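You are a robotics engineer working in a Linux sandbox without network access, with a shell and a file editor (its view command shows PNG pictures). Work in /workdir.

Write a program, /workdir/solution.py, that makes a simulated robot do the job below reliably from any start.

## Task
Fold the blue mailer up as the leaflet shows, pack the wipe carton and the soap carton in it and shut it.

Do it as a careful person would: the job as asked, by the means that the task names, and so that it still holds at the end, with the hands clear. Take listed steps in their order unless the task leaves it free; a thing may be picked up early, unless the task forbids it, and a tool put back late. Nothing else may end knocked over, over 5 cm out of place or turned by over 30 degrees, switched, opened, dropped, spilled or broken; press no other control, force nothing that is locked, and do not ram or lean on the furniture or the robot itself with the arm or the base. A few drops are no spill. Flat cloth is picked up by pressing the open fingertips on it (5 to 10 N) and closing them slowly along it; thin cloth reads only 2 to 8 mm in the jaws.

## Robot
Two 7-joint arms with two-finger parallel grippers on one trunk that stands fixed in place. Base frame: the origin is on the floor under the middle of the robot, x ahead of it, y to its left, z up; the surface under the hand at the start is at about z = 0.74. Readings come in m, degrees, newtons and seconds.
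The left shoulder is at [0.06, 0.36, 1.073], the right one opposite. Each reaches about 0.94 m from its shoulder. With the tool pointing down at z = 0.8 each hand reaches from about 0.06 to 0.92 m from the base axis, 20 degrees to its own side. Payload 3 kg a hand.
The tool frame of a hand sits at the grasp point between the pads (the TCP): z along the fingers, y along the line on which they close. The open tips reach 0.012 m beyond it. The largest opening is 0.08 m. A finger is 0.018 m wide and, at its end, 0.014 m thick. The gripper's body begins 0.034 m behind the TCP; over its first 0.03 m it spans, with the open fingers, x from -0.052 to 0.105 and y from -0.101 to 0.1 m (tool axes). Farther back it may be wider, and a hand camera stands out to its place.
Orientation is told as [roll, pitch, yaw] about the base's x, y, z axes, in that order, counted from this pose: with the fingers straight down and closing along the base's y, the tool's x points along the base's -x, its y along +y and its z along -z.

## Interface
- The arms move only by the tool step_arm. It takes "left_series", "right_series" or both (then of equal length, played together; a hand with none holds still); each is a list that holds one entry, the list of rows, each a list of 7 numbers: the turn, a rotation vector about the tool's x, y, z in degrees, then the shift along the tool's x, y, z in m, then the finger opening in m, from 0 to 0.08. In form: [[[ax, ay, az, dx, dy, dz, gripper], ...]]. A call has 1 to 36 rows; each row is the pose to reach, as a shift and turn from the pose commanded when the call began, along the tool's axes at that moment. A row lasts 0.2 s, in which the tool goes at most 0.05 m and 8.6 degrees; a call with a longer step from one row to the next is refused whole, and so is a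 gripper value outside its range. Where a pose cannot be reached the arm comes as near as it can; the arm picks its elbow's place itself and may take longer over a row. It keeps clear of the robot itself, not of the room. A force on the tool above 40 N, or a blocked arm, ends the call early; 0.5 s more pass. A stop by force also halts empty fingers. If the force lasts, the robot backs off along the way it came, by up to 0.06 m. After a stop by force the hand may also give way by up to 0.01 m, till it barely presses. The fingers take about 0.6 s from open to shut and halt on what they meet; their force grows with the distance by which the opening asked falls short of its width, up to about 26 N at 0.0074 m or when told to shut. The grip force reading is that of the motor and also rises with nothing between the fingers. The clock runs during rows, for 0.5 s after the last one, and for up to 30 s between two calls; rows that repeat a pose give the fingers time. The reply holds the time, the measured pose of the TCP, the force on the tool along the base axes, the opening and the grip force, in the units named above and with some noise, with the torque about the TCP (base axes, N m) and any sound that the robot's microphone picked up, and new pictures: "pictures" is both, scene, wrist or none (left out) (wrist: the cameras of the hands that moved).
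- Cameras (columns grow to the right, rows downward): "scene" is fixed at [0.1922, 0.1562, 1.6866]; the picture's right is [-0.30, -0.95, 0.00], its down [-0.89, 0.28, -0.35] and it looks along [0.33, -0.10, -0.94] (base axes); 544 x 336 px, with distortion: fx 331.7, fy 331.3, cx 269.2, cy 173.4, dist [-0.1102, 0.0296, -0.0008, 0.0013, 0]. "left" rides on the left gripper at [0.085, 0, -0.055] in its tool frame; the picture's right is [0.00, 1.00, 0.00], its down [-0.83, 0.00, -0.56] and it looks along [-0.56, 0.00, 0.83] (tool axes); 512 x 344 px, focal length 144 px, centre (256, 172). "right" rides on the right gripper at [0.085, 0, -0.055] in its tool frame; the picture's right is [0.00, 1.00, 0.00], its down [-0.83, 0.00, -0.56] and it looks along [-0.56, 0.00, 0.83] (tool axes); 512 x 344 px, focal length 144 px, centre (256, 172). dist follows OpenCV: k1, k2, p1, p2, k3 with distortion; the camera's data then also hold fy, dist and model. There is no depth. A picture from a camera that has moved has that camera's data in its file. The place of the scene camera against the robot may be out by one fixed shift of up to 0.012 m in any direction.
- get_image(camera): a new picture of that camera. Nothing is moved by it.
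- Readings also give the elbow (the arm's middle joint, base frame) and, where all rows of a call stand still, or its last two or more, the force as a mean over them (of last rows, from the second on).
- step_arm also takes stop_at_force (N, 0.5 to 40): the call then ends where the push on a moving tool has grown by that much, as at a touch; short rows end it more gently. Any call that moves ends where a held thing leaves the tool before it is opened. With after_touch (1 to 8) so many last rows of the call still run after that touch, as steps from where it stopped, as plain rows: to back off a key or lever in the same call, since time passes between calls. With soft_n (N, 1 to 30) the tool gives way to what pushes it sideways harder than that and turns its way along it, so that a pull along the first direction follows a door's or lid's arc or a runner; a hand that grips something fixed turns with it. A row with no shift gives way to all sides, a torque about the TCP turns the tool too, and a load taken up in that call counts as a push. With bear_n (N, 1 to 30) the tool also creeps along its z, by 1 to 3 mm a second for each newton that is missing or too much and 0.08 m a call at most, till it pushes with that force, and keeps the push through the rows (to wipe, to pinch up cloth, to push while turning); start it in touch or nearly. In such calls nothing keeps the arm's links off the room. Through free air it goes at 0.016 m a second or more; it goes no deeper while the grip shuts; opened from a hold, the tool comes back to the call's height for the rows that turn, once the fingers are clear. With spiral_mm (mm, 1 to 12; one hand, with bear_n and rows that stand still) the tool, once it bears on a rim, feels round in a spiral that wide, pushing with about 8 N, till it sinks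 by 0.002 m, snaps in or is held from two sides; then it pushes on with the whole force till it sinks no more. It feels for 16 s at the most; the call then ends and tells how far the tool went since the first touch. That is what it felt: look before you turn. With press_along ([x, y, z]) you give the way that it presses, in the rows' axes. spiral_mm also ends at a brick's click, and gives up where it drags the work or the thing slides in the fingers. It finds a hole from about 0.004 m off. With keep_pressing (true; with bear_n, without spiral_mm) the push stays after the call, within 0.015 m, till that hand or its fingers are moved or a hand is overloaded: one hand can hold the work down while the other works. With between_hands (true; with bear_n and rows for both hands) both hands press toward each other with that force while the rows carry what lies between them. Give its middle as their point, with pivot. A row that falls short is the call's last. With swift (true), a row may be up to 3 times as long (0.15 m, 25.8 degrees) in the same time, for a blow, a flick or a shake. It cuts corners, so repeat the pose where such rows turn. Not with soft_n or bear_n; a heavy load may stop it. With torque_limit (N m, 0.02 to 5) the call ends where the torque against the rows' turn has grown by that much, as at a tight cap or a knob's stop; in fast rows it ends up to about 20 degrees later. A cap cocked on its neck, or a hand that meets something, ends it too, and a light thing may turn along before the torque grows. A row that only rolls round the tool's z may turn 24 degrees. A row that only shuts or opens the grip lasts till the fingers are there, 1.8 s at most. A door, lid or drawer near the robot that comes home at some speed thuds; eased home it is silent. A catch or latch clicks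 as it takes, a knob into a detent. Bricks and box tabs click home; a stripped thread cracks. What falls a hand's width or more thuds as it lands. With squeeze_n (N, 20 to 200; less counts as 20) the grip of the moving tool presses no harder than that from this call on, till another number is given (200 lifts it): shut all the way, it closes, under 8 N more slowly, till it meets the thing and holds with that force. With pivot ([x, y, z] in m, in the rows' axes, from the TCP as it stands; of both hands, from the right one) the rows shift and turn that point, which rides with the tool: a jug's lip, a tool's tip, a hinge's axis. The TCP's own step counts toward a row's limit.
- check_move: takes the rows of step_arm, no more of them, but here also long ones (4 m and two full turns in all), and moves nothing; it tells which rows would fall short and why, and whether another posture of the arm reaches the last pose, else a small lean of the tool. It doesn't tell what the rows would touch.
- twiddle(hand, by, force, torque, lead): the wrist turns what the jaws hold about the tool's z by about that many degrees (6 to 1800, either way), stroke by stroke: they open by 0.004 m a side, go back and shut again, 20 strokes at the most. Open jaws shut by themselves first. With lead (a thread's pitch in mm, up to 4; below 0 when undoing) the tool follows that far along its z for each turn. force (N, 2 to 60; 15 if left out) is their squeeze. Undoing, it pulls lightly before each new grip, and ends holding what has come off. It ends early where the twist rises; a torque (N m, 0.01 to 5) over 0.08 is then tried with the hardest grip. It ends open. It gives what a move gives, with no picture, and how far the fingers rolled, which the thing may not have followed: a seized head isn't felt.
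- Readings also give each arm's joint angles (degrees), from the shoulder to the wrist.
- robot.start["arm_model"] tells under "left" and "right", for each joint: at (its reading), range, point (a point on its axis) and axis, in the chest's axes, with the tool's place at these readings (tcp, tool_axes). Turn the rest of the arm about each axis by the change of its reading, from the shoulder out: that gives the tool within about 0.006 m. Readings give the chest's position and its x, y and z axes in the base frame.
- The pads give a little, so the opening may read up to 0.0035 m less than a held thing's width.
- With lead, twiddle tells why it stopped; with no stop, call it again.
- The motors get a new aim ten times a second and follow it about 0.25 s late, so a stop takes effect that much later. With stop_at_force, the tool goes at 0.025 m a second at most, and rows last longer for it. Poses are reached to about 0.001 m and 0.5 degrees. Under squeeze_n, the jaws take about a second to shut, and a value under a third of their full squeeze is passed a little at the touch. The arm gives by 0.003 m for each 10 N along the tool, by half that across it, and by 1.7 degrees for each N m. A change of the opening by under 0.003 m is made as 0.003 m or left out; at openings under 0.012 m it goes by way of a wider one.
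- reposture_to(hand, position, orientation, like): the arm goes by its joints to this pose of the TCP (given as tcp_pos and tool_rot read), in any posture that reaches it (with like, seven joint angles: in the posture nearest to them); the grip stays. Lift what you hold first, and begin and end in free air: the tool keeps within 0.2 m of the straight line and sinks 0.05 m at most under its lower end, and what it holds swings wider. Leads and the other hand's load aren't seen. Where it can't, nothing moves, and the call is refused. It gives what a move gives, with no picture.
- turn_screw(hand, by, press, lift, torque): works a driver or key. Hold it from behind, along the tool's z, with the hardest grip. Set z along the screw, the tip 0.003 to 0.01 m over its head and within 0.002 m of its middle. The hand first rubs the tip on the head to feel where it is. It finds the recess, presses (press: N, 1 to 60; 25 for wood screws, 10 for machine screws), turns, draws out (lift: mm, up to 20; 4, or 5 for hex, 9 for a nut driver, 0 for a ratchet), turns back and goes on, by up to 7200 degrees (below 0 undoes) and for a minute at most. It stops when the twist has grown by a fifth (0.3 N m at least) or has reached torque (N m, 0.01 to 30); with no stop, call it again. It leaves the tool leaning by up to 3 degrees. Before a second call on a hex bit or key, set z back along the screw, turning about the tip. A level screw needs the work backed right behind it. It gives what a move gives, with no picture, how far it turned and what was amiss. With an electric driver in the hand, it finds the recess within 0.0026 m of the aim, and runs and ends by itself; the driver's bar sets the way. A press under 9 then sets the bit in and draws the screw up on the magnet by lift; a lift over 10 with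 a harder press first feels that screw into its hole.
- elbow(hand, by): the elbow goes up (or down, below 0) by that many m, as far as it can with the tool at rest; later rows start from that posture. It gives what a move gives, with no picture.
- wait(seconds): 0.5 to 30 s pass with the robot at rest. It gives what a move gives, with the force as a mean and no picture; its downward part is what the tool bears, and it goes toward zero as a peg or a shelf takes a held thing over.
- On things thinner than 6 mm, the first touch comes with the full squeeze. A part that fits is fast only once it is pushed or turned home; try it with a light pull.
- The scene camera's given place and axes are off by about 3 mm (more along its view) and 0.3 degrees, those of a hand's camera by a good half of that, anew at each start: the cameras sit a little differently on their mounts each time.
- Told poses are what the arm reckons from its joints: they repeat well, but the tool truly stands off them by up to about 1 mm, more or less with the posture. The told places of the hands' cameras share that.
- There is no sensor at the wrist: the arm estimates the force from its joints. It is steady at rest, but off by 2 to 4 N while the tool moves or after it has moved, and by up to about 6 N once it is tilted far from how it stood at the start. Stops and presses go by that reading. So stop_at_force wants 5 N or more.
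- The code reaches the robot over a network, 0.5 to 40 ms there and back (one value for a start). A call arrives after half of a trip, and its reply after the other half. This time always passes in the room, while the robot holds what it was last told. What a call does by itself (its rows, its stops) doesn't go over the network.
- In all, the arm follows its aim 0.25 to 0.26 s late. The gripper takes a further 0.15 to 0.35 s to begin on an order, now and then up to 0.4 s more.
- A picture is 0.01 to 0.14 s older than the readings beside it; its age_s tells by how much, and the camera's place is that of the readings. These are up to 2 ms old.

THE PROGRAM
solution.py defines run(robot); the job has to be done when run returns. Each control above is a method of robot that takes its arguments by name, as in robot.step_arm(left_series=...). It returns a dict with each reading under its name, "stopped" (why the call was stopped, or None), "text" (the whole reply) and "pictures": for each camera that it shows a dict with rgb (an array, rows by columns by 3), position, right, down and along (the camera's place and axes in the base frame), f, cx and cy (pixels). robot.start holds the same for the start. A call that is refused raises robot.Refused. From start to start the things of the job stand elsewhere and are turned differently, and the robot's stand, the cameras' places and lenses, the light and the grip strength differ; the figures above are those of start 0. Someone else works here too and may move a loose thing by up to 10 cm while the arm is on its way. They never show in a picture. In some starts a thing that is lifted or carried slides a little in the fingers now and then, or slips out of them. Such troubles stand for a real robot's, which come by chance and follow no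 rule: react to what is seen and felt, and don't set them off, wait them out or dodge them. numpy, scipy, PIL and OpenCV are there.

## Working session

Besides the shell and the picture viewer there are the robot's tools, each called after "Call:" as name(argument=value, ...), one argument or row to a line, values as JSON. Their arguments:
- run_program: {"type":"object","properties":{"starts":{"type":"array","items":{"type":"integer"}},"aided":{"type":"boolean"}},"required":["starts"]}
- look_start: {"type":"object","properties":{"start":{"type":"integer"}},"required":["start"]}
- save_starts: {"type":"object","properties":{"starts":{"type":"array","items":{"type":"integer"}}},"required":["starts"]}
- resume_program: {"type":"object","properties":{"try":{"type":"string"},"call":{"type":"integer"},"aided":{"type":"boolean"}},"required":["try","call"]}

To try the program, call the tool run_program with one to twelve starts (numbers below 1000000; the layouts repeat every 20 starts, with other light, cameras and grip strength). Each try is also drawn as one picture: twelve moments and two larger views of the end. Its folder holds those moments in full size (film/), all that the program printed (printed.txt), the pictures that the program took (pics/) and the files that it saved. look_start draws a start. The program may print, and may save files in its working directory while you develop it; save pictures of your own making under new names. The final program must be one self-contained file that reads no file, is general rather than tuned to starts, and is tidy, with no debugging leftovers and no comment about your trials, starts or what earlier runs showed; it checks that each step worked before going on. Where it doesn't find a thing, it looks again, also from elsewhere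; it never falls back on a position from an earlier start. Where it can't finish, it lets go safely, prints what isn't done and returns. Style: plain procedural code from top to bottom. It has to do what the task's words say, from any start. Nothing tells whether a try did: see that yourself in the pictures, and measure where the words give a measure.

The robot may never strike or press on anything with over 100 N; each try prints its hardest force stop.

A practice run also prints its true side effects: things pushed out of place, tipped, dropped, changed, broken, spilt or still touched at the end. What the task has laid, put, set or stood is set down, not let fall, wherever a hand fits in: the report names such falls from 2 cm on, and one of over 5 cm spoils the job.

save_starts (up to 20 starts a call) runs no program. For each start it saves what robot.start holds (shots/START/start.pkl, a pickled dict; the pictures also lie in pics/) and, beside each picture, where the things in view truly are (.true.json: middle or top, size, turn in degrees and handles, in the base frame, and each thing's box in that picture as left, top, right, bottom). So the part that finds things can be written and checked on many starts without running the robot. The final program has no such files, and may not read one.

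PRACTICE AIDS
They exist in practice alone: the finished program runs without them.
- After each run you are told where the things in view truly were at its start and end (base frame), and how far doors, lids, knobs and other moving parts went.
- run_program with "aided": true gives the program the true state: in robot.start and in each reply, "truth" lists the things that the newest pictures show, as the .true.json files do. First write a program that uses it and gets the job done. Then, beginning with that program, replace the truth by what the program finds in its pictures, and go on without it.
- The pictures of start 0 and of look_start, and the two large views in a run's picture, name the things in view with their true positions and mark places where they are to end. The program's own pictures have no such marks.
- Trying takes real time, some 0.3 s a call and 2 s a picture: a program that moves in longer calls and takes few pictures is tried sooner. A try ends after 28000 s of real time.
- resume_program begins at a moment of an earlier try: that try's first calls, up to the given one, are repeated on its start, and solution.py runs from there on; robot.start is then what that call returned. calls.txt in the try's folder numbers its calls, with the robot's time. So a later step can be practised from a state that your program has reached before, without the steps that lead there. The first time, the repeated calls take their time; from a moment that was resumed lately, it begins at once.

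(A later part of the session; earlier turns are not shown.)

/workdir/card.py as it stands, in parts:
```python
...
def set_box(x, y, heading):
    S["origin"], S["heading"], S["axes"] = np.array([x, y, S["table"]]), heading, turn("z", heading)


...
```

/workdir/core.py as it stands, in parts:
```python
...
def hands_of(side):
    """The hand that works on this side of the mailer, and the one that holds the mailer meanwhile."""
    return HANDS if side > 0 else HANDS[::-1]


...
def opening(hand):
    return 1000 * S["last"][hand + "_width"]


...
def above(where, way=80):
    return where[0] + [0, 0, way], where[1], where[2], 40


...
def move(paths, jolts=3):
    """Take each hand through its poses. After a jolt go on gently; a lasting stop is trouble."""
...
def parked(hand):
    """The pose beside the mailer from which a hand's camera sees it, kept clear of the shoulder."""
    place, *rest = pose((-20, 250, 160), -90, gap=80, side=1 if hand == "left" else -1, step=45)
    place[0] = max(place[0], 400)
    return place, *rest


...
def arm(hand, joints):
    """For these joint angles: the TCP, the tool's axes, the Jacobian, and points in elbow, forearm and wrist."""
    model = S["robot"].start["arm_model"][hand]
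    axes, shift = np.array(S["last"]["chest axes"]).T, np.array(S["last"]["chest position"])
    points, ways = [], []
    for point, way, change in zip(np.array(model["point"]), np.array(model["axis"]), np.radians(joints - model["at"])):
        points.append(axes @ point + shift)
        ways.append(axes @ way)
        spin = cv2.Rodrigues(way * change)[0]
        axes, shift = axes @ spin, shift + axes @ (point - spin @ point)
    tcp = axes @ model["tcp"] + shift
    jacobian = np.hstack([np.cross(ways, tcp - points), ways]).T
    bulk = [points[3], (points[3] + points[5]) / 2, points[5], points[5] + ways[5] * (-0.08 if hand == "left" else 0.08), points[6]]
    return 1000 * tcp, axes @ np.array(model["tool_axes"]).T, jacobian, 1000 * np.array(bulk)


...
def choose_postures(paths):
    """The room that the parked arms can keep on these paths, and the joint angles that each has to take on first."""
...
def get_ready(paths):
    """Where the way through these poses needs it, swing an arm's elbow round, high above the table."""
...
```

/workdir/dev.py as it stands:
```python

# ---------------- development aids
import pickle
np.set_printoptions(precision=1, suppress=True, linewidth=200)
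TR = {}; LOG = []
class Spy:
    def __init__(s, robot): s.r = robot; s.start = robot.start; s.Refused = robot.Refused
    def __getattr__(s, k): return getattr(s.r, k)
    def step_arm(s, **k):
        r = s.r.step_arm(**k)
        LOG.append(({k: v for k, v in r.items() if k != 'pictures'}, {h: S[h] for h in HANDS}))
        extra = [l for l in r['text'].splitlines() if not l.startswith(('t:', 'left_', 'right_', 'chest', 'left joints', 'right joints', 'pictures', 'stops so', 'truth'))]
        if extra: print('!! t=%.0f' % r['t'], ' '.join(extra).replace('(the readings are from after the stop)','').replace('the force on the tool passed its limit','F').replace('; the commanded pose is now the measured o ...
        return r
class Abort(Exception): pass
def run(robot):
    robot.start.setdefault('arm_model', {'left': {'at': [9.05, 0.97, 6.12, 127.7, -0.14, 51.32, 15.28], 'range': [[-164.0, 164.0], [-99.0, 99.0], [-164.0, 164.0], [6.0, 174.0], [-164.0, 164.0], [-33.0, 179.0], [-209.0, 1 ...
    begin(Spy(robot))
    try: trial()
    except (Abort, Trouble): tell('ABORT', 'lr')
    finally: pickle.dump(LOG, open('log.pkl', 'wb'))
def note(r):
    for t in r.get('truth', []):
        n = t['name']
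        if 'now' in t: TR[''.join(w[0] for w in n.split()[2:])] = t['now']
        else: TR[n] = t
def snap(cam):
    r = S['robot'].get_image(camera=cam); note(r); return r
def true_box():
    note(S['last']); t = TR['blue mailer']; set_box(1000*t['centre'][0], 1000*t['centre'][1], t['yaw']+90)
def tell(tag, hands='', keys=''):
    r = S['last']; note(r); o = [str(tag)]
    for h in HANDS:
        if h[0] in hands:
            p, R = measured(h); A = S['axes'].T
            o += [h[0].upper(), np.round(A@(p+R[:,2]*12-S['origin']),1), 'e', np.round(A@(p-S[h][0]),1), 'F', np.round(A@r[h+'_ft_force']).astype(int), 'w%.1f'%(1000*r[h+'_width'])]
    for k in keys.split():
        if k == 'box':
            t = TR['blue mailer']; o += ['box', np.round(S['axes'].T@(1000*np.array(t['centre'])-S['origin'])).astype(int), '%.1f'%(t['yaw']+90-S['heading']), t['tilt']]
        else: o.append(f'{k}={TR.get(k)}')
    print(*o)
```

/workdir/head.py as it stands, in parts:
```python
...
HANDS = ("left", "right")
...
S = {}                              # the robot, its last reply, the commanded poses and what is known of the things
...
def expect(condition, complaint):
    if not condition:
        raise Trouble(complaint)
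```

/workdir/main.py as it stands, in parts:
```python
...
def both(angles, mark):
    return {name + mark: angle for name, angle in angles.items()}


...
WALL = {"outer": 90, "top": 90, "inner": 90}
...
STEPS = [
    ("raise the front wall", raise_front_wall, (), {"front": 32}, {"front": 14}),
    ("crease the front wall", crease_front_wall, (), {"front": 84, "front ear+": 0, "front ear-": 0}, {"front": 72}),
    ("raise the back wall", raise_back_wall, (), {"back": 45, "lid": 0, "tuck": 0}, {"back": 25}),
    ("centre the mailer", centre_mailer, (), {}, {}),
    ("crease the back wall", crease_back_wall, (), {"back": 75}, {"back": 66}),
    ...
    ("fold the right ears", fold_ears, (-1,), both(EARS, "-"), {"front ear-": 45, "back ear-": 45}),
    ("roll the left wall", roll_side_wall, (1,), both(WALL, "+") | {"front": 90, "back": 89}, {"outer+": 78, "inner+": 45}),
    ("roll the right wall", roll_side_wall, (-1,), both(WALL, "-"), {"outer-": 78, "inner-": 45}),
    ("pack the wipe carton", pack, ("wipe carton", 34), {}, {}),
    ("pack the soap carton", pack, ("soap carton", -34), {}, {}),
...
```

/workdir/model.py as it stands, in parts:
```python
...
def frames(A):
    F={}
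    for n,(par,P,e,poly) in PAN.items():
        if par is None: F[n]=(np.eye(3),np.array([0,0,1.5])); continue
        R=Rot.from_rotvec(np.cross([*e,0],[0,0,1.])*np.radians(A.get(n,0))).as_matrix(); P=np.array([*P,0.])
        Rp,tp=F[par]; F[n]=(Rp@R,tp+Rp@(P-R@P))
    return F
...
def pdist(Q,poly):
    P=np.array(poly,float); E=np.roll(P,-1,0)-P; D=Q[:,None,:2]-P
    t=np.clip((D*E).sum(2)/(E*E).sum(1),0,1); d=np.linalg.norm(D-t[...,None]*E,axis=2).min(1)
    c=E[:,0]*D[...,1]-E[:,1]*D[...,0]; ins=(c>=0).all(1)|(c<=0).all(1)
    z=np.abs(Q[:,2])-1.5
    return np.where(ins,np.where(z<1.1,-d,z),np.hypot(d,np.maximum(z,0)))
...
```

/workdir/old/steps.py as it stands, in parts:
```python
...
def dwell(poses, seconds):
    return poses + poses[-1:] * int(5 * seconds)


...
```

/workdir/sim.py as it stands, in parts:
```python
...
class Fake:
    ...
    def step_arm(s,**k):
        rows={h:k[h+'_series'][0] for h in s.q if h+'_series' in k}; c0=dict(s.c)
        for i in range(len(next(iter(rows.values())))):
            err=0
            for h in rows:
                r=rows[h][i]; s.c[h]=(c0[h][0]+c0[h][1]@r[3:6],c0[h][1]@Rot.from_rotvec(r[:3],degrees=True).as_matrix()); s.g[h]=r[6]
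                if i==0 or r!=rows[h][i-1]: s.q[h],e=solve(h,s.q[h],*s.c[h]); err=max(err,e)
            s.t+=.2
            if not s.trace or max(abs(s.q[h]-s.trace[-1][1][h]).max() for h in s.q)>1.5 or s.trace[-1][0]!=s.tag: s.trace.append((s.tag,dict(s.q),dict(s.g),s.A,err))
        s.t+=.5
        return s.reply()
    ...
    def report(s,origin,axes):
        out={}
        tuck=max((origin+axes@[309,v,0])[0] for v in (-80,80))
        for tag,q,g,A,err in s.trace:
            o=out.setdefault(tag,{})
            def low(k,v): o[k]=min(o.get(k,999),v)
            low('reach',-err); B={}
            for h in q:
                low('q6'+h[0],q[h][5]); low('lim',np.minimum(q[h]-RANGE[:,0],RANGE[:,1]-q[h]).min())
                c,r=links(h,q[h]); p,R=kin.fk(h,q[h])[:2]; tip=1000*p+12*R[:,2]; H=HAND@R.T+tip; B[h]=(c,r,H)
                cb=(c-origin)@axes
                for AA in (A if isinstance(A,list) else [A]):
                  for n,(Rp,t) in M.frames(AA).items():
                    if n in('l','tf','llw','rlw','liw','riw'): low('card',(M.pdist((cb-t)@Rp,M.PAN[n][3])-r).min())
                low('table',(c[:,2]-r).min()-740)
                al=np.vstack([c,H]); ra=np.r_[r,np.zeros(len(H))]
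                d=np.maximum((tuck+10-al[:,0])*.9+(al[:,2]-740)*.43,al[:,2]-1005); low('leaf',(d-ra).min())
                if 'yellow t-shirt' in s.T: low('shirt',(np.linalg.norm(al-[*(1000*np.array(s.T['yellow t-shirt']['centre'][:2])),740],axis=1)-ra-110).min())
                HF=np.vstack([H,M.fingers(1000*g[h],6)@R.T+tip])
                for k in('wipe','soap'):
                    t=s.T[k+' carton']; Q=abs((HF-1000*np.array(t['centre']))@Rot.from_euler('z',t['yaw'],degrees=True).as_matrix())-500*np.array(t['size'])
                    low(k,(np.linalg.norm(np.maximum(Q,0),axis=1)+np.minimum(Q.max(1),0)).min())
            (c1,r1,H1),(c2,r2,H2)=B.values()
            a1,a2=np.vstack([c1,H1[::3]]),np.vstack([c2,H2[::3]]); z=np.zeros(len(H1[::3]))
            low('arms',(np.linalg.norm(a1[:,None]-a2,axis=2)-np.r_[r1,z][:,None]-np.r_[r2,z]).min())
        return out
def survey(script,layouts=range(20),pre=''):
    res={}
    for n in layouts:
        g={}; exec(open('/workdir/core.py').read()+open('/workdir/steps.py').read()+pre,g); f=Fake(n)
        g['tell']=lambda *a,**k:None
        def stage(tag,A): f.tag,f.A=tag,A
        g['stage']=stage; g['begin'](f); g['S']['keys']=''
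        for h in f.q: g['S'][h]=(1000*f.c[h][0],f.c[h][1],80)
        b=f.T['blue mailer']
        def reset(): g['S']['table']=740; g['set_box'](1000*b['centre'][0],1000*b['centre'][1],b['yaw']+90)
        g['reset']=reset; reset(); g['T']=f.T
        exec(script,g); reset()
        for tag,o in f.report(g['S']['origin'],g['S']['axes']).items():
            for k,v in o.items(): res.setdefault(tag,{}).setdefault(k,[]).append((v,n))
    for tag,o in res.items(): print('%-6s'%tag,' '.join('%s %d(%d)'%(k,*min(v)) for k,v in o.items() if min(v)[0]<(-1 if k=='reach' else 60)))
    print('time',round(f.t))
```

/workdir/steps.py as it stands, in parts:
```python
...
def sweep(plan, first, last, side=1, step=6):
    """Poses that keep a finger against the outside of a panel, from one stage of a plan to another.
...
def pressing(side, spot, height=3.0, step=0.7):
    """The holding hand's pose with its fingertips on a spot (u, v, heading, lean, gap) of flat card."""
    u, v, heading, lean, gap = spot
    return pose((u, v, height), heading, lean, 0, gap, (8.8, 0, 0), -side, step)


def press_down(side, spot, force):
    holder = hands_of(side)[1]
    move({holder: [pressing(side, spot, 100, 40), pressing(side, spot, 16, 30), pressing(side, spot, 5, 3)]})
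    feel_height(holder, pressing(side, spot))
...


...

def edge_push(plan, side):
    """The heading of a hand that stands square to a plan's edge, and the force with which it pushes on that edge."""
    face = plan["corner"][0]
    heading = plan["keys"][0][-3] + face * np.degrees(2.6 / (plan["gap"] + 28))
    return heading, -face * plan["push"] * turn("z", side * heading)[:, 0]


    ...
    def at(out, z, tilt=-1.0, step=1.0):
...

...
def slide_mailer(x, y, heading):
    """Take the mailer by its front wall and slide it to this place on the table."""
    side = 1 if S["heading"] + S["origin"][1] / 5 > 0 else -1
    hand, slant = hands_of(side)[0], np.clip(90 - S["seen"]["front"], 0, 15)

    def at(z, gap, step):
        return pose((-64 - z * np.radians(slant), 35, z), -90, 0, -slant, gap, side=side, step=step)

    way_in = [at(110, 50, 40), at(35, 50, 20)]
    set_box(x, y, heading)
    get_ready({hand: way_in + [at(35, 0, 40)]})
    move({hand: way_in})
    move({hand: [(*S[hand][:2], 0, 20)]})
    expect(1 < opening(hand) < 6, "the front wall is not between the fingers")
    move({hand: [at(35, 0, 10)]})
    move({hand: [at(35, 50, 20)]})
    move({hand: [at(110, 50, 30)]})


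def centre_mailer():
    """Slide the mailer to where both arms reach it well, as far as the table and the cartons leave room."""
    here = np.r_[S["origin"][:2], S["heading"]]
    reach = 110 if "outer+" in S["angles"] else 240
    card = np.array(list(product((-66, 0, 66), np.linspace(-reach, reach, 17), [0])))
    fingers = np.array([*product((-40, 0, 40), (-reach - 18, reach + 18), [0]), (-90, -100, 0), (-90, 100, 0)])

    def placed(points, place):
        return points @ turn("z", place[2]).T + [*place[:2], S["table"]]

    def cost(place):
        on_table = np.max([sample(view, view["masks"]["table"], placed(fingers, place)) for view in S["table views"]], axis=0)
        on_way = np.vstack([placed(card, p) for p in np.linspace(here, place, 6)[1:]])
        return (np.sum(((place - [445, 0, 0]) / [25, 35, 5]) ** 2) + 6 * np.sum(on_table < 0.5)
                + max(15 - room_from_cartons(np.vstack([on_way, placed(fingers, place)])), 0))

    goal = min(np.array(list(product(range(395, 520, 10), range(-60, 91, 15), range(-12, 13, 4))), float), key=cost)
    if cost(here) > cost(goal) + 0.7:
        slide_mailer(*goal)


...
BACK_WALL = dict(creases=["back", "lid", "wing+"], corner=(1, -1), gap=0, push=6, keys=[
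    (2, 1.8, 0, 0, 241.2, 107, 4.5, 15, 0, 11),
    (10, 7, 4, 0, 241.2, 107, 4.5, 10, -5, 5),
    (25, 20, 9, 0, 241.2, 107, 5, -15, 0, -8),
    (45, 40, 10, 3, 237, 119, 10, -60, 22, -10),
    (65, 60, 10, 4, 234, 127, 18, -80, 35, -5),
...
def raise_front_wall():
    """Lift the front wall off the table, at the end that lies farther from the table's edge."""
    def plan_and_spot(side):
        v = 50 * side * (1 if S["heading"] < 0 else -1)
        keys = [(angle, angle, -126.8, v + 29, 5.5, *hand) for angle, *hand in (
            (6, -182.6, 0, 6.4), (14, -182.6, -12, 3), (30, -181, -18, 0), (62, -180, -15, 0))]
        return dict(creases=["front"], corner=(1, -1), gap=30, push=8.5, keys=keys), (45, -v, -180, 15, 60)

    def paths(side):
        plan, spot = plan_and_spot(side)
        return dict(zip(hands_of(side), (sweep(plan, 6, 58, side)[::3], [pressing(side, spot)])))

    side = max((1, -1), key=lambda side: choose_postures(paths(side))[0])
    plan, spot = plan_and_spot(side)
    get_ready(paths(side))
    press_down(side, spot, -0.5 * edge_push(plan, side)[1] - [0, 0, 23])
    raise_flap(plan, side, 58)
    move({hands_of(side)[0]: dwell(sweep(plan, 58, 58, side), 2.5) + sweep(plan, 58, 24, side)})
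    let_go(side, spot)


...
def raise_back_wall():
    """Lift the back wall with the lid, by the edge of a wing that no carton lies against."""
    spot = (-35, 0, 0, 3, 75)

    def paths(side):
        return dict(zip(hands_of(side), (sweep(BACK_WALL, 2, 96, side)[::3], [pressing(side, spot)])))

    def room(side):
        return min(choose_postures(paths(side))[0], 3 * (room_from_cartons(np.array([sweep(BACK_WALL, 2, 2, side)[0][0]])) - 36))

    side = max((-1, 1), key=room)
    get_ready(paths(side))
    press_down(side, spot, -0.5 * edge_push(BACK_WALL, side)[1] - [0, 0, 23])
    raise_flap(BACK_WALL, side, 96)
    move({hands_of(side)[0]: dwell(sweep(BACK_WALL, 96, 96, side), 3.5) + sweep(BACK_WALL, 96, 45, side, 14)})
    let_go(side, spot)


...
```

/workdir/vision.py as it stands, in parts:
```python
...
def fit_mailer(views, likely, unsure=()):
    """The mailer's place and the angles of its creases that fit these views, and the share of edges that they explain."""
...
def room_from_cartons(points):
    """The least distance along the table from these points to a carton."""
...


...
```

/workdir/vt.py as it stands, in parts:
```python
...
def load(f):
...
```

```bash
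cd /workdir && python3 - <<'E'
s=open('steps.py').read()
a=s.index("    way_in = [at(110, 50, 40), at(35, 50, 20)]"); b=s.index("def centre_mailer")
s=s[:a]+'''    here = (*S["origin"][:2], S["heading"])
    set_box(x, y, heading)
    there = at(35, 0, 10)
    set_box(*here)
    get_ready({hand: [at(110, 50, 40), at(35, 0, 20), there]})
    move({hand: [at(110, 50, 40), at(35, 50, 20)], idle: [above(parked(idle), 110)]})
    move({hand: [at(35, 0, 20)]})
    expect(1 < opening(hand) < 6, "the front wall is not between the fingers")
    set_box(x, y, heading)
    move({hand: [there], idle: [above(parked(idle), 110)]})
    move({hand: [at(35, 50, 20)]})
    move({hand: [at(110, 50, 30)]})


'''+s[b:]
s=s.replace('hand, slant = hands_of(side)[0], np.clip','(hand, idle), slant = hands_of(side), np.clip')
open('steps.py','w').write(s)
s=open('main.py').read()
a=s.index('    ("roll the left wall"'); b=s.index('    ("pack the wipe')
s=s[:a]+'''    ("roll the right wall", roll_side_wall, (-1,), both(WALL, "-") | {"front": 90, "back": 89}, {"outer-": 78, "inner-": 45}),
    ("roll the left wall", roll_side_wall, (1,), both(WALL, "+"), {"outer+": 78, "inner+": 45}),
'''+s[b:]
open('main.py','w').write(s)
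s=open('old/dev.py').read()
am=[l for l in s.splitlines() if 'arm_model' in l][0]
open('dev.py','w').write('''

# ---------------- development aids
import pickle, sys, time
np.set_printoptions(precision=1, suppress=True, linewidth=200)
TR = {}; LOG = []; N = [0]; STATES = {}; RESUME = None; UNTIL = 99
SHORT={'front':'fw','back':'bw','lid':'l','tuck':'tf'}
for m,n in (('+','l'),('-','r')):
    for a,b in (('front ear','fe'),('back ear','be'),('outer','ow'),('top','wt'),('inner','iw'),('wing','lw')): SHORT[a+m]=n+b
def note(r):
    for t in r.get('truth', []):
        n = t['name']
        if 'now' in t: TR[''.join(w[0] for w in n.split()[2:])] = t['now']
        else: TR[n] = t
class Spy:
    def __init__(s, robot): s.r = robot; s.start = robot.start; s.Refused = robot.Refused
    def __getattr__(s, name):
        def call(**k):
            N[0] += 1
            r = getattr(s.r, name)(**k); note(r)
            f = sys._getframe(1); w = []
            while f and f.f_code.co_name != 'carry_out': w.append(f.f_code.co_name + ':%d' % f.f_lineno); f = f.f_back
            if name != 'get_image':
                LOG.append(dict(n=N[0], name=name, k=k, w=w, r={k: v for k, v in r.items() if k != 'pictures'}, c={h: S[h] for h in HANDS}, o=S['origin'], a=S['axes'], tr=dict(TR)))
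                extra = [l for l in r['text'].splitlines() if not l.startswith(('t:', 'left_', 'right_', 'chest', 'left joints', 'right joints', 'pictures', 'stops so', 'truth'))]
                if extra: print(' !%d' % N[0], ' '.join(extra).replace('(the readings are from after the stop)','').replace('the force on the tool passed its limit','F').replace('; the commanded pose is now the measured one','')[:130])
            return r
        return call
_look, _carry, _run, _find = look, carry_out, run, find_mailer
def look(hoped=None):
    _look(hoped); o = []
    if 'blue mailer' in TR:
        t = TR['blue mailer']; o += ['e', np.r_[S['origin'][:2], S['heading']] - [*(1000*np.array(t['centre'][:2])), t['yaw']+90]]
    print('  ', np.round(np.r_[S['origin'][:2], S['heading']]).astype(int), *o, *['%s %.0f/%.0f' % (SHORT[k], S['seen'][k], TR.get(SHORT[k], np.nan)) for k in hoped or {}], 'q%.2f' % fit_mailer(S['views'], S['seen'])[2], 'c%d' % len(S['cartons']))
def carry_out(what, *a):
    i = [s[0] for s in ALL].index(what)
    STATES[i] = dict(call=N[0], step=i, box=[*map(float, S['origin'][:2]), float(S['heading'])], angles=S['angles'], errors={k: v.tolist() for k, v in S['errors'].items()})
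    if i >= UNTIL: raise SystemError
    print('%d %s @%d t%.0f' % (i, what.replace(' the', ''), N[0], S['last']['t']), end='')
    _carry(what, *a)
def find_mailer():
    if not RESUME: return _find()
    N[0] = RESUME['call']; S['angles'] = RESUME['angles']; S['errors'] = {k: np.array(v) for k, v in RESUME['errors'].items()}; set_box(*RESUME['box'])
    look(); S['table views'] = S['views']
ALL = list(STEPS)
def run(robot):
'''+am+'''
    if RESUME: del STEPS[:RESUME['step']]
    note(robot.start)
    try: _run(Spy(robot))
    except SystemError: pass
    finally: pickle.dump((LOG, STATES), open('log.pkl', 'wb'))
''')
E
cat > b.sh <<'E'
#!/bin/bash
# usage: b.sh [until] [run step]
cd /workdir && cat head.py card.py core.py vision.py steps.py main.py > prog.py && cat prog.py dev.py > solution.py
echo "UNTIL = ${1:-99}" >> solution.py
[ -n "$2" ] && python3 -c "
import pickle,glob,sys
d=glob.glob('runs/$2*')[0]; s=pickle.load(open(d+'/log.pkl','rb'))[1][$3]; print('RESUME =',s); print(d,'call',s['call'],file=sys.stderr)" >> solution.py
python3 -m py_compile solution.py
E
cat > lg.py <<'E'
"""lg.py RUN first last keys : per-call log"""
import pickle,sys,glob,numpy as np
from scipy.spatial.transform import Rotation as Rot
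d=sorted(glob.glob('runs/%s*'%sys.argv[1]))[-1]; L=pickle.load(open(d+'/log.pkl','rb'))[0]; f=lambda v,p=0:','.join('%.*f'%(p,x) for x in v)
for e in L:
    if not int(sys.argv[2])<=e['n']<=int(sys.argv[3]): continue
    r=e['r']; A=e['a'].T; o=[e['n'],[w for w in e['w'] if not w.startswith('move')][0][-13:]]
    for h in('left','right'):
        if h+'_series' in e['k']:
            row=e['k'][h+'_series'][0][-1]; c=e['c'][h]; aim=c[0]+c[1]@row[3:6]*1000; p=1000*np.array(r[h+'_tcp_pos']); R=Rot.from_euler('xyz',r[h+'_tool_rot'],degrees=True).as_matrix()
            o+=[h[0].upper()+f(A@(p-12*R[:,2]-e['o'])),'e'+f(A@(p-aim),1),'F'+f(A@r[h+'_ft_force']),'w%.0f'%(1000*r[h+'_width'])]
    for k in sys.argv[4:]:
        n={'box':'blue mailer','wipe':'wipe carton','soap':'soap carton'}.get(k)
        if n and n in e['tr']: t=e['tr'][n]; o.append('%s %s %.0f t%s'%(k,f(A@(1000*np.array(t['centre'])-e['o'])),t['yaw']+90*(k=='box')-np.degrees(np.arctan2(A[0,1],A[0,0])),t.get('tilt')))
        elif not n: o.append('%s=%s'%(k,e['tr'].get(k)))
    print(*o,r.get('heard') or '')
E
python3 - <<'E'
s=open('/workdir/sim.py').read()
s=s.replace("s.trace.append((s.tag,dict(s.q),dict(s.g),s.A,err))","s.trace.append((s.tag,dict(s.q),dict(s.g),s.A,err,s.S['origin'],s.S['axes'],list(s.S['cartons'])))")
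s=s.replace("for tag,q,g,A,err in s.trace:","for tag,q,g,A,err,origin,axes,cs in s.trace:").replace("for k in('wipe','soap'):","for k in [c[:4] for c in cs if c[:4] not in tag]:")
s=s.replace("            (c1,r1,H1),(c2,r2,H2)","""                if tag[0] in '39' or tag[:2] in('10','11'):
                  for n,(Rp,t) in M.frames(A[0]).items():
                    if n in('l','tf','llw','rlw') and g[h]>.06: low('hcard',M.pdist(((HF-origin)@axes-t)@Rp,M.PAN[n][3]).min())
            (c1,r1,H1),(c2,r2,H2)""")
s=s[:s.index('def survey')]+'''
SHORT={'front':'fw','back':'bw','lid':'l','tuck':'tf'}
for m,n in (('+','l'),('-','r')):
    for a,b in (('front ear','fe'),('back ear','be'),('outer','ow'),('top','wt'),('inner','iw'),('wing','lw')): SHORT[a+m]=n+b
def one(arg):
    n,steps,box=arg
    g={}; exec(open('/workdir/prog.py').read(),g); f=Fake(n); S=f.S=g['S']
    S.update(robot=f,last=f.start,table=740.,angles={},clicks=0,errors=dict.fromkeys(g['CAMERAS'],np.zeros(6)))
    for h in f.q: S[h]=(1000*f.c[h][0],f.c[h][1],80)
    S['cartons']={k:np.r_[1000*np.array(f.T[k]['centre'][:2]),f.T[k]['yaw']] for k in g['CARTONS']}
    S['table views']=[g['view_of'](c,p) for c,p in f.start['pictures'].items()]
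    b=f.T['blue mailer']; B=[1000*b['centre'][0],1000*b['centre'][1],b['yaw']+90]; g['set_box'](*B); o0,a0=S['origin'],S['axes']; info=[]
    if box: B[:]=box
    def look(hoped={}): g['set_box'](*B); g['park'](); S['seen']=S['angles']|hoped
    slide,ready=g['slide_mailer'],g['get_ready']
    def sl(*p): slide(*p); B[:]=p; info.append('>%d,%d,%d'%p)
    def rd(p): r=g['choose_postures'](p); info.append('%s%d%s'%(list(p)[0][0].upper(),r[0],'*'*len(r[1]))); ready(p)
    g.update(look=look,expect=lambda *a:None,photo=lambda c:None,spot_carton=lambda k,v:S['cartons'][k],slide_mailer=sl,get_ready=rd,feel_height=lambda h,p:g['move']({h:[p]}))
    f.tag='park'; f.A=[{}]; look()
    for i,(what,step,args,A,_) in enumerate(g['STEPS']):
        f.tag='%d %s'%(i,what.replace(' the','')[:12]); f.A=[{SHORT[k]:v for k,v in a.items()} for a in (S['angles'],S['angles']|A)]
        if i in steps: info.append('|'); step(*args); look(A)
        if step is g['pack']: S['cartons'].pop(args[0])
        S['seen']=S['angles']=S['angles']|A
    return f.report(o0,a0),info
if __name__=='__main__':
    import sys,multiprocessing as mp
    lay=list(eval(sys.argv[1])); steps=list(eval(sys.argv[2])); res={}
    for k,(n,(rep,info)) in enumerate(zip(lay,mp.Pool(2).map(one,[(n,steps,None) if isinstance(n,int) else (14,steps,n) for n in lay]))):
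        print(n,*info)
        for tag,o in rep.items():
            for kk,v in o.items(): res.setdefault(tag,{}).setdefault(kk,[]).append((v,n if isinstance(n,int) else k))
    lim=dict(reach=-1,q6l=10,q6r=10,lim=8)
    for tag,o in res.items(): print('%-6s'%tag,' ',' '.join(k+' '+','.join('%d(%d)'%x for x in sorted(v)[:4] if x[0]<lim.get(k,25)) for k,v in o.items() if min(v)[0]<lim.get(k,25)))
'''
open('/workdir/sim.py','w').write(s)
E
./b.sh 5; export OMP_NUM_THREADS=1; time python3 sim.py "range(20)" "range(5)"
```

```text
0 | L12* | R25 | L25 | L31 >445,30,0 | L32*
1 | R31** | L34 | R37* | L37 >445,0,0 | R35
2 | L28** | L28 | L32 | L30 >425,0,0 | R28
3 | L29** | R30 | R32 | R29 >445,0,0 | R35
4 | R30** | L31 | R36* | L34 >445,0,0 | R35
5 | L25** | R40 | L38 | L39 >445,0,0 | R32
6 | L16* | R27* | R33* | L43 >445,15,0 | R39
7 | L31** | R30 | R30 | L28 >445,-15,0 | R31
8 | L34** | R32 | L24* | R25 >445,0,0 | R31
9 | R23* | R26 | R27 | R27 >435,-15,4 | R27
10 | R26** | L31 | R36* | R27 >425,-15,-8 | R28
11 | L23** | R41 | L40 | R33 >445,0,0 | R25
12 | L24* | R25* | L22 | R32 >445,30,-4 | R32
13 | L33** | R31 | R34* | R34 >445,0,0 | R41*
14 | L22** | R41 | R24 | L48 >445,0,0 | R26
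15 | L19** | R49 | R27 | L53 >445,0,0 | R32
16 | L29** | R27 | R28 | R24 >445,0,0 | R25
17 | L34** | R26 | L33* | R30 >425,0,0 | R22*
18 | L17** | R33 | L40* | L35 >435,30,0 | L28*
19 | L32** | R33 | R39* | R38 >445,0,0 | R30
park     
0 raise front    reach -207(12),-56(6),-5(0),-4(17) q6l -32(6),-24(12),-2(0),2(17) lim 0(6),0(0),0(12),2(18) q6r 6(9) arms -2(15),4(14),4(9),7(11)
1 crease front   reach -256(12) q6l -29(12) lim 0(12) shirt -23(0),-11(12),-11(17),-8(13) wipe 21(17),22(6),22(9),22(11) soap 17(10) arms -1(17),-1(0),4(12)
2 raise back w   reach -1(18),-1(17) lim 0(6) card -21(6),-21(19),-21(13),-21(9) leaf 7(12),15(0),19(8),21(17) q6r 7(6),8(16)
3 centre maile   reach -7(18)
4 crease back    reach -6(0),-3(18) q6l 9(14) leaf 8(3),16(8) shirt -18(13),11(8),11(3),23(7) wipe 21(4),21(3),23(9),24(7) soap 21(18)
real	0m56.741s
user	1m41.594s
sys	0m0.312s
```

```bash
cd /workdir && cat > t6.py <<'E'
import sim,sys,numpy as np
rep=sim.Fake.report
def r(s,*a):
    for t in s.trace[::int(sys.argv[3])]:
        if t[0]!='park': print(t[0][:2],*[x for h in t[1] for x in (np.round(t[1][h]).astype(int),np.round(1000*sim.kin.fk(h,t[1][h])[0]).astype(int))],round(t[4]))
    return {}
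sim.Fake.report=r
print(sim.one((int(sys.argv[1]),eval(sys.argv[2]),None)))
E
python3 t6.py 12 [0] 4 | tr -s ' '
```

```text
0 [ 3 5 -5 132 1 43 -131] [579 379 949] [ 27 4 19 140 -2 36 -5] [400 -15 912] 0
0 [ 109 5 -112 128 5 54 -134] [ 579 379 1025] [ 27 4 19 140 -2 36 -5] [400 -15 912] 0
0 [ 117 -19 -119 132 -25 41 -112] [579 379 912] [ 27 8 19 137 -4 34 -11] [409 3 907] 0
0 [ 117 -19 -119 132 -25 41 -112] [579 379 912] [ 24 21 24 124 -6 32 -42] [447 76 886] 0
0 [ 117 -19 -119 132 -25 41 -112] [579 379 912] [ 20 38 31 104 -9 41 -74] [484 149 864] 0
0 [ 117 -19 -119 132 -25 41 -112] [579 379 912] [ 23 54 31 87 -14 46 -89] [503 185 798] 0
0 [ 109 -15 -111 140 -24 37 -127] [539 365 899] [ 24 59 29 86 -15 43 -89] [500 184 748] 0
0 [ 84 -12 -85 155 -26 30 -153] [458 335 874] [ 24 59 29 86 -15 43 -89] [500 184 748] 0
0 [ 73 -18 -74 166 -45 27 -166] [378 305 849] [ 24 59 29 86 -15 43 -89] [500 184 748] 0
0 [ 142 -19 -147 161 -73 13 -149] [358 298 767] [ 24 59 29 86 -15 43 -89] [500 184 748] 0
0 [ 145 -23 -149 158 -78 14 -144] [366 291 753] [ 24 59 29 86 -15 43 -89] [500 184 748] 0
0 [ 139 -24 -144 158 -66 14 -156] [374 286 756] [ 24 59 29 86 -15 43 -89] [500 184 748] 0
0 [ 135 -26 -142 159 -64 13 -166] [373 286 757] [ 24 59 29 86 -15 43 -89] [500 184 748] 0
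0 [ 132 -28 -143 152 -127 5 -108] [374 284 769] [ 24 59 29 86 -15 43 -89] [500 184 748] 0
0 [ 127 -26 -136 153 -130 6 -103] [381 278 785] [ 24 59 29 86 -15 43 -89] [500 184 748] 0
0 [ 134 -22 -141 153 -121 2 -108] [389 272 795] [ 24 59 29 86 -15 43 -89] [500 184 748] 0
0 [ 130 -24 -138 153 -127 4 -104] [384 276 790] [ 24 59 29 86 -15 43 -89] [500 184 748] 0
0 [ 125 -29 -135 153 -135 8 -101] [375 283 776] [ 24 59 29 86 -15 43 -89] [500 184 748] 0
0 [ 129 -17 -140 156 -127 -3 -106] [365 293 809] [ 24 59 29 85 -15 43 -90] [503 183 751] 0
0 [ 145 -5 -156 157 -128 -14 -101] [357 300 847] [ 22 53 32 87 -13 48 -90] [510 180 810] 0
0 [ 160 -7 -164 147 -159 -16 -49] [385 326 855] [ 19 37 31 103 -9 42 -74] [490 144 873] 15
0 [ 160 -5 -164 151 -159 -14 -19] [363 329 852] [ 23 21 24 124 -6 33 -42] [450 74 890] 109
0 [ 160 -6 -164 148 -159 -19 12] [367 322 862] [ 26 7 19 137 -4 34 -12] [410 3 908] 185
({}, ['|', 'L24*'])
```

```bash
cd /workdir && python3 - <<'E'
s=open('steps.py').read()
s=s.replace('''def edge_push(''','''def flap_paths(plan, side, stage, spot):
    """The ways of both hands while one raises a flap and the other presses on a spot."""
    poses, held = sweep(plan, plan["keys"][0][0], stage, side), pressing(side, spot)
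    return dict(zip(hands_of(side), ([above(poses[0]), *poses[::3], above(poses[len(poses) // 2])], [above(held), held, above(held)])))


def edge_push(''')
a=s.index("    def paths(side):\n        plan, spot"); b=s.index("    press_down(side, spot, -0.5 * edge_push(plan")
s=s[:a]+'''    side = max((1, -1), key=lambda side: choose_postures(flap_paths(*plan_and_spot(side), side, 58))[0])
    plan, spot = plan_and_spot(side)
    get_ready(flap_paths(plan, spot, side, 58))
'''+s[b:]
s=s.replace("def flap_paths(plan, side, stage, spot)","def flap_paths(plan, spot, side, stage)")
a=s.index("    def paths(side):"); b=s.index("    press_down(side, spot, -0.5 * edge_push(BACK")
s=s[:a]+'''    def room(side):
        fingers = sweep(BACK_WALL, 2, 2, side)[0][0]
        return min(choose_postures(flap_paths(BACK_WALL, spot, side, 96))[0], 3 * (room_from_cartons(fingers[None]) - 36))

    side = max((-1, 1), key=room)
    get_ready(flap_paths(BACK_WALL, spot, side, 96))
'''+s[b:]
open('steps.py','w').write(s)
E
./b.sh 5; export OMP_NUM_THREADS=1; sed -i 's/side = max((1, -1), key=lambda side: choose/side = max((-1,), key=lambda side: choose/' prog.py; python3 sim.py "[0,6,12,17,18,15,8,13]" "[0]"; python3 t6.py 12 [0] 6 | tr -s ' '
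```

```text
0 | R-7**
6 | R-12**
12 | R-23**
17 | R6*
18 | R10*
15 | R13*
8 | R8*
13 | R13**
park     
0 raise front    q6r 5(8) arms -50(12),-35(6),-28(0),-23(17)
0 [ 3 9 -5 133 1 38 -131] [579 379 912] [ 26 -8 19 135 3 53 -9] [ 400 -15 1025] 0
0 [ 3 5 -5 132 1 43 -131] [579 379 949] [-27 14 71 139 -21 38 9] [400 -15 912] 0
0 [-83 57 90 127 -62 71 -89] [579 379 950] [-27 14 71 139 -21 38 9] [400 -15 912] 0
0 [ -72 64 85 129 -66 73 -118] [545 291 886] [-27 14 71 139 -21 38 9] [400 -15 912] 0
0 [ -53 67 81 126 -68 83 -151] [503 185 854] [-27 14 71 139 -21 38 9] [400 -15 912] 0
0 [ -48 73 69 123 -78 76 -149] [499 187 748] [-13 24 63 131 -33 42 5] [392 42 899] 0
0 [ -48 73 69 123 -78 76 -149] [499 187 748] [ 14 51 55 101 -49 55 -26] [370 213 862] 0
0 [ -48 73 69 123 -78 76 -149] [499 187 748] [ 30 70 50 77 -55 59 -50] [358 299 767] 0
0 [ -48 73 69 123 -78 76 -149] [499 187 748] [ 27 68 48 84 -61 48 -45] [373 286 757] 0
0 [ -48 73 69 123 -78 76 -149] [499 187 748] [ 37 66 43 76 -63 65 -47] [376 286 767] 0
0 [ -48 73 69 123 -78 76 -149] [499 187 748] [ 39 66 43 73 -62 70 -47] [378 285 776] 0
0 [ -48 71 73 123 -74 79 -150] [510 180 784] [ 38 60 47 76 -59 72 -48] [356 299 847] 0
0 [ -63 66 84 127 -65 79 -136] [529 234 877] [ 25 50 50 94 -51 68 -28] [367 221 863] 0
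0 [ -78 60 85 129 -66 69 -100] [567 343 903] [ -4 27 58 126 -34 48 1] [389 64 896] 0
({}, ['|', 'R-23**'])
```

```bash
cd /workdir && python3 - <<'E'
s=open('steps.py').read()
s=s.replace("(14, -182.6, -12, 3), (30, -181, -18, 0), (62, -180, -15, 0))]","(14, -182.6, -9, 3), (30, -181, -9, 0), (45, -180, 0, 0), (62, -180, 0, 0))]").replace("gap=30, push=8.5, keys=keys","gap=30, push=9.5, keys=keys")
s=s.replace("dwell(sweep(plan, 58, 58, side), 2.5) + sweep(plan, 58, 24, side)})","dwell(sweep(plan, 58, 58, side), 2.5) + [(S[worker][0] - S[\"axes\"] @ [28, 0, 15], *S[worker][1:], 5)]})").replace("move({hands_of(side)[0]: dwell(sweep(plan, 58","worker = hands_of(side)[0]\n    move({worker: dwell(sweep(plan, 58")
open('steps.py','w').write(s)
E
./b.sh 5; export OMP_NUM_THREADS=1; python3 sim.py "[0,6,12,17,18,15,14,9]" "[0,1]"; python3 t6.py 12 [0] 6 | tr -s ' '
```

```text
0 | L2** | R24
6 | L2* | R27
12 | L12* | R22
17 | L28** | R35
18 | L9** | R42
15 | L15** | R44
14 | L14* | R43*
9 | L19** | R26
park     
0 raise front    q6l 8(14) lim 4(0),5(6) arms 0(14),1(15),15(17),16(12)
1 crease front   shirt -23(0),-11(12),-11(17) wipe 21(17),22(6),22(9) arms -3(12),4(0),11(6)
0 [ 3 -2 -5 128 0 54 -130] [ 579 379 1024] [ 27 4 19 140 -2 36 -5] [400 -15 912] 0
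0 [-79 43 79 129 -54 56 -94] [579 379 912] [ 27 8 19 137 -4 34 -11] [409 3 907] 0
0 [-79 43 79 129 -54 56 -94] [579 379 912] [ 22 29 27 115 -7 35 -58] [466 112 875] 0
0 [-79 43 79 129 -54 56 -94] [579 379 912] [ 23 54 31 87 -14 46 -89] [503 185 798] 0
0 [ -89 46 86 143 -62 55 -116] [499 350 887] [ 24 59 29 86 -15 43 -89] [499 184 748] 0
0 [ -97 50 91 162 -75 54 -148] [378 305 849] [ 24 59 29 86 -15 43 -89] [499 184 748] 0
0 [ -78 51 64 159 -97 47 -141] [358 298 753] [ 24 59 29 86 -15 43 -89] [499 184 748] 0
0 [ -78 55 64 155 -89 47 -148] [374 286 757] [ 24 59 29 86 -15 43 -89] [499 184 748] 0
0 [ -83 55 63 159 -104 39 -147] [374 284 766] [ 24 59 29 86 -15 43 -89] [499 184 748] 0
0 [ -80 51 73 158 -87 48 -147] [385 275 793] [ 24 59 29 86 -15 43 -89] [499 184 748] 0
0 [ -95 48 90 164 -76 50 -155] [370 286 845] [ 24 59 29 85 -15 43 -90] [503 182 751] 0
0 [ -99 49 95 162 -70 53 -152] [389 295 870] [ 19 42 33 96 -11 46 -82] [500 162 868] 0
0 [ -89 42 87 143 -58 52 -119] [503 345 895] [ 24 17 23 128 -6 32 -34] [440 56 894] 0
({}, ['|', 'L12*'])
```

```bash
cd /workdir && sed -i 's/(45, -v, -180, 15, 60)/(50, -v, -180, 21, 60)/' steps.py && ./b.sh
```

```text
(no output)
```

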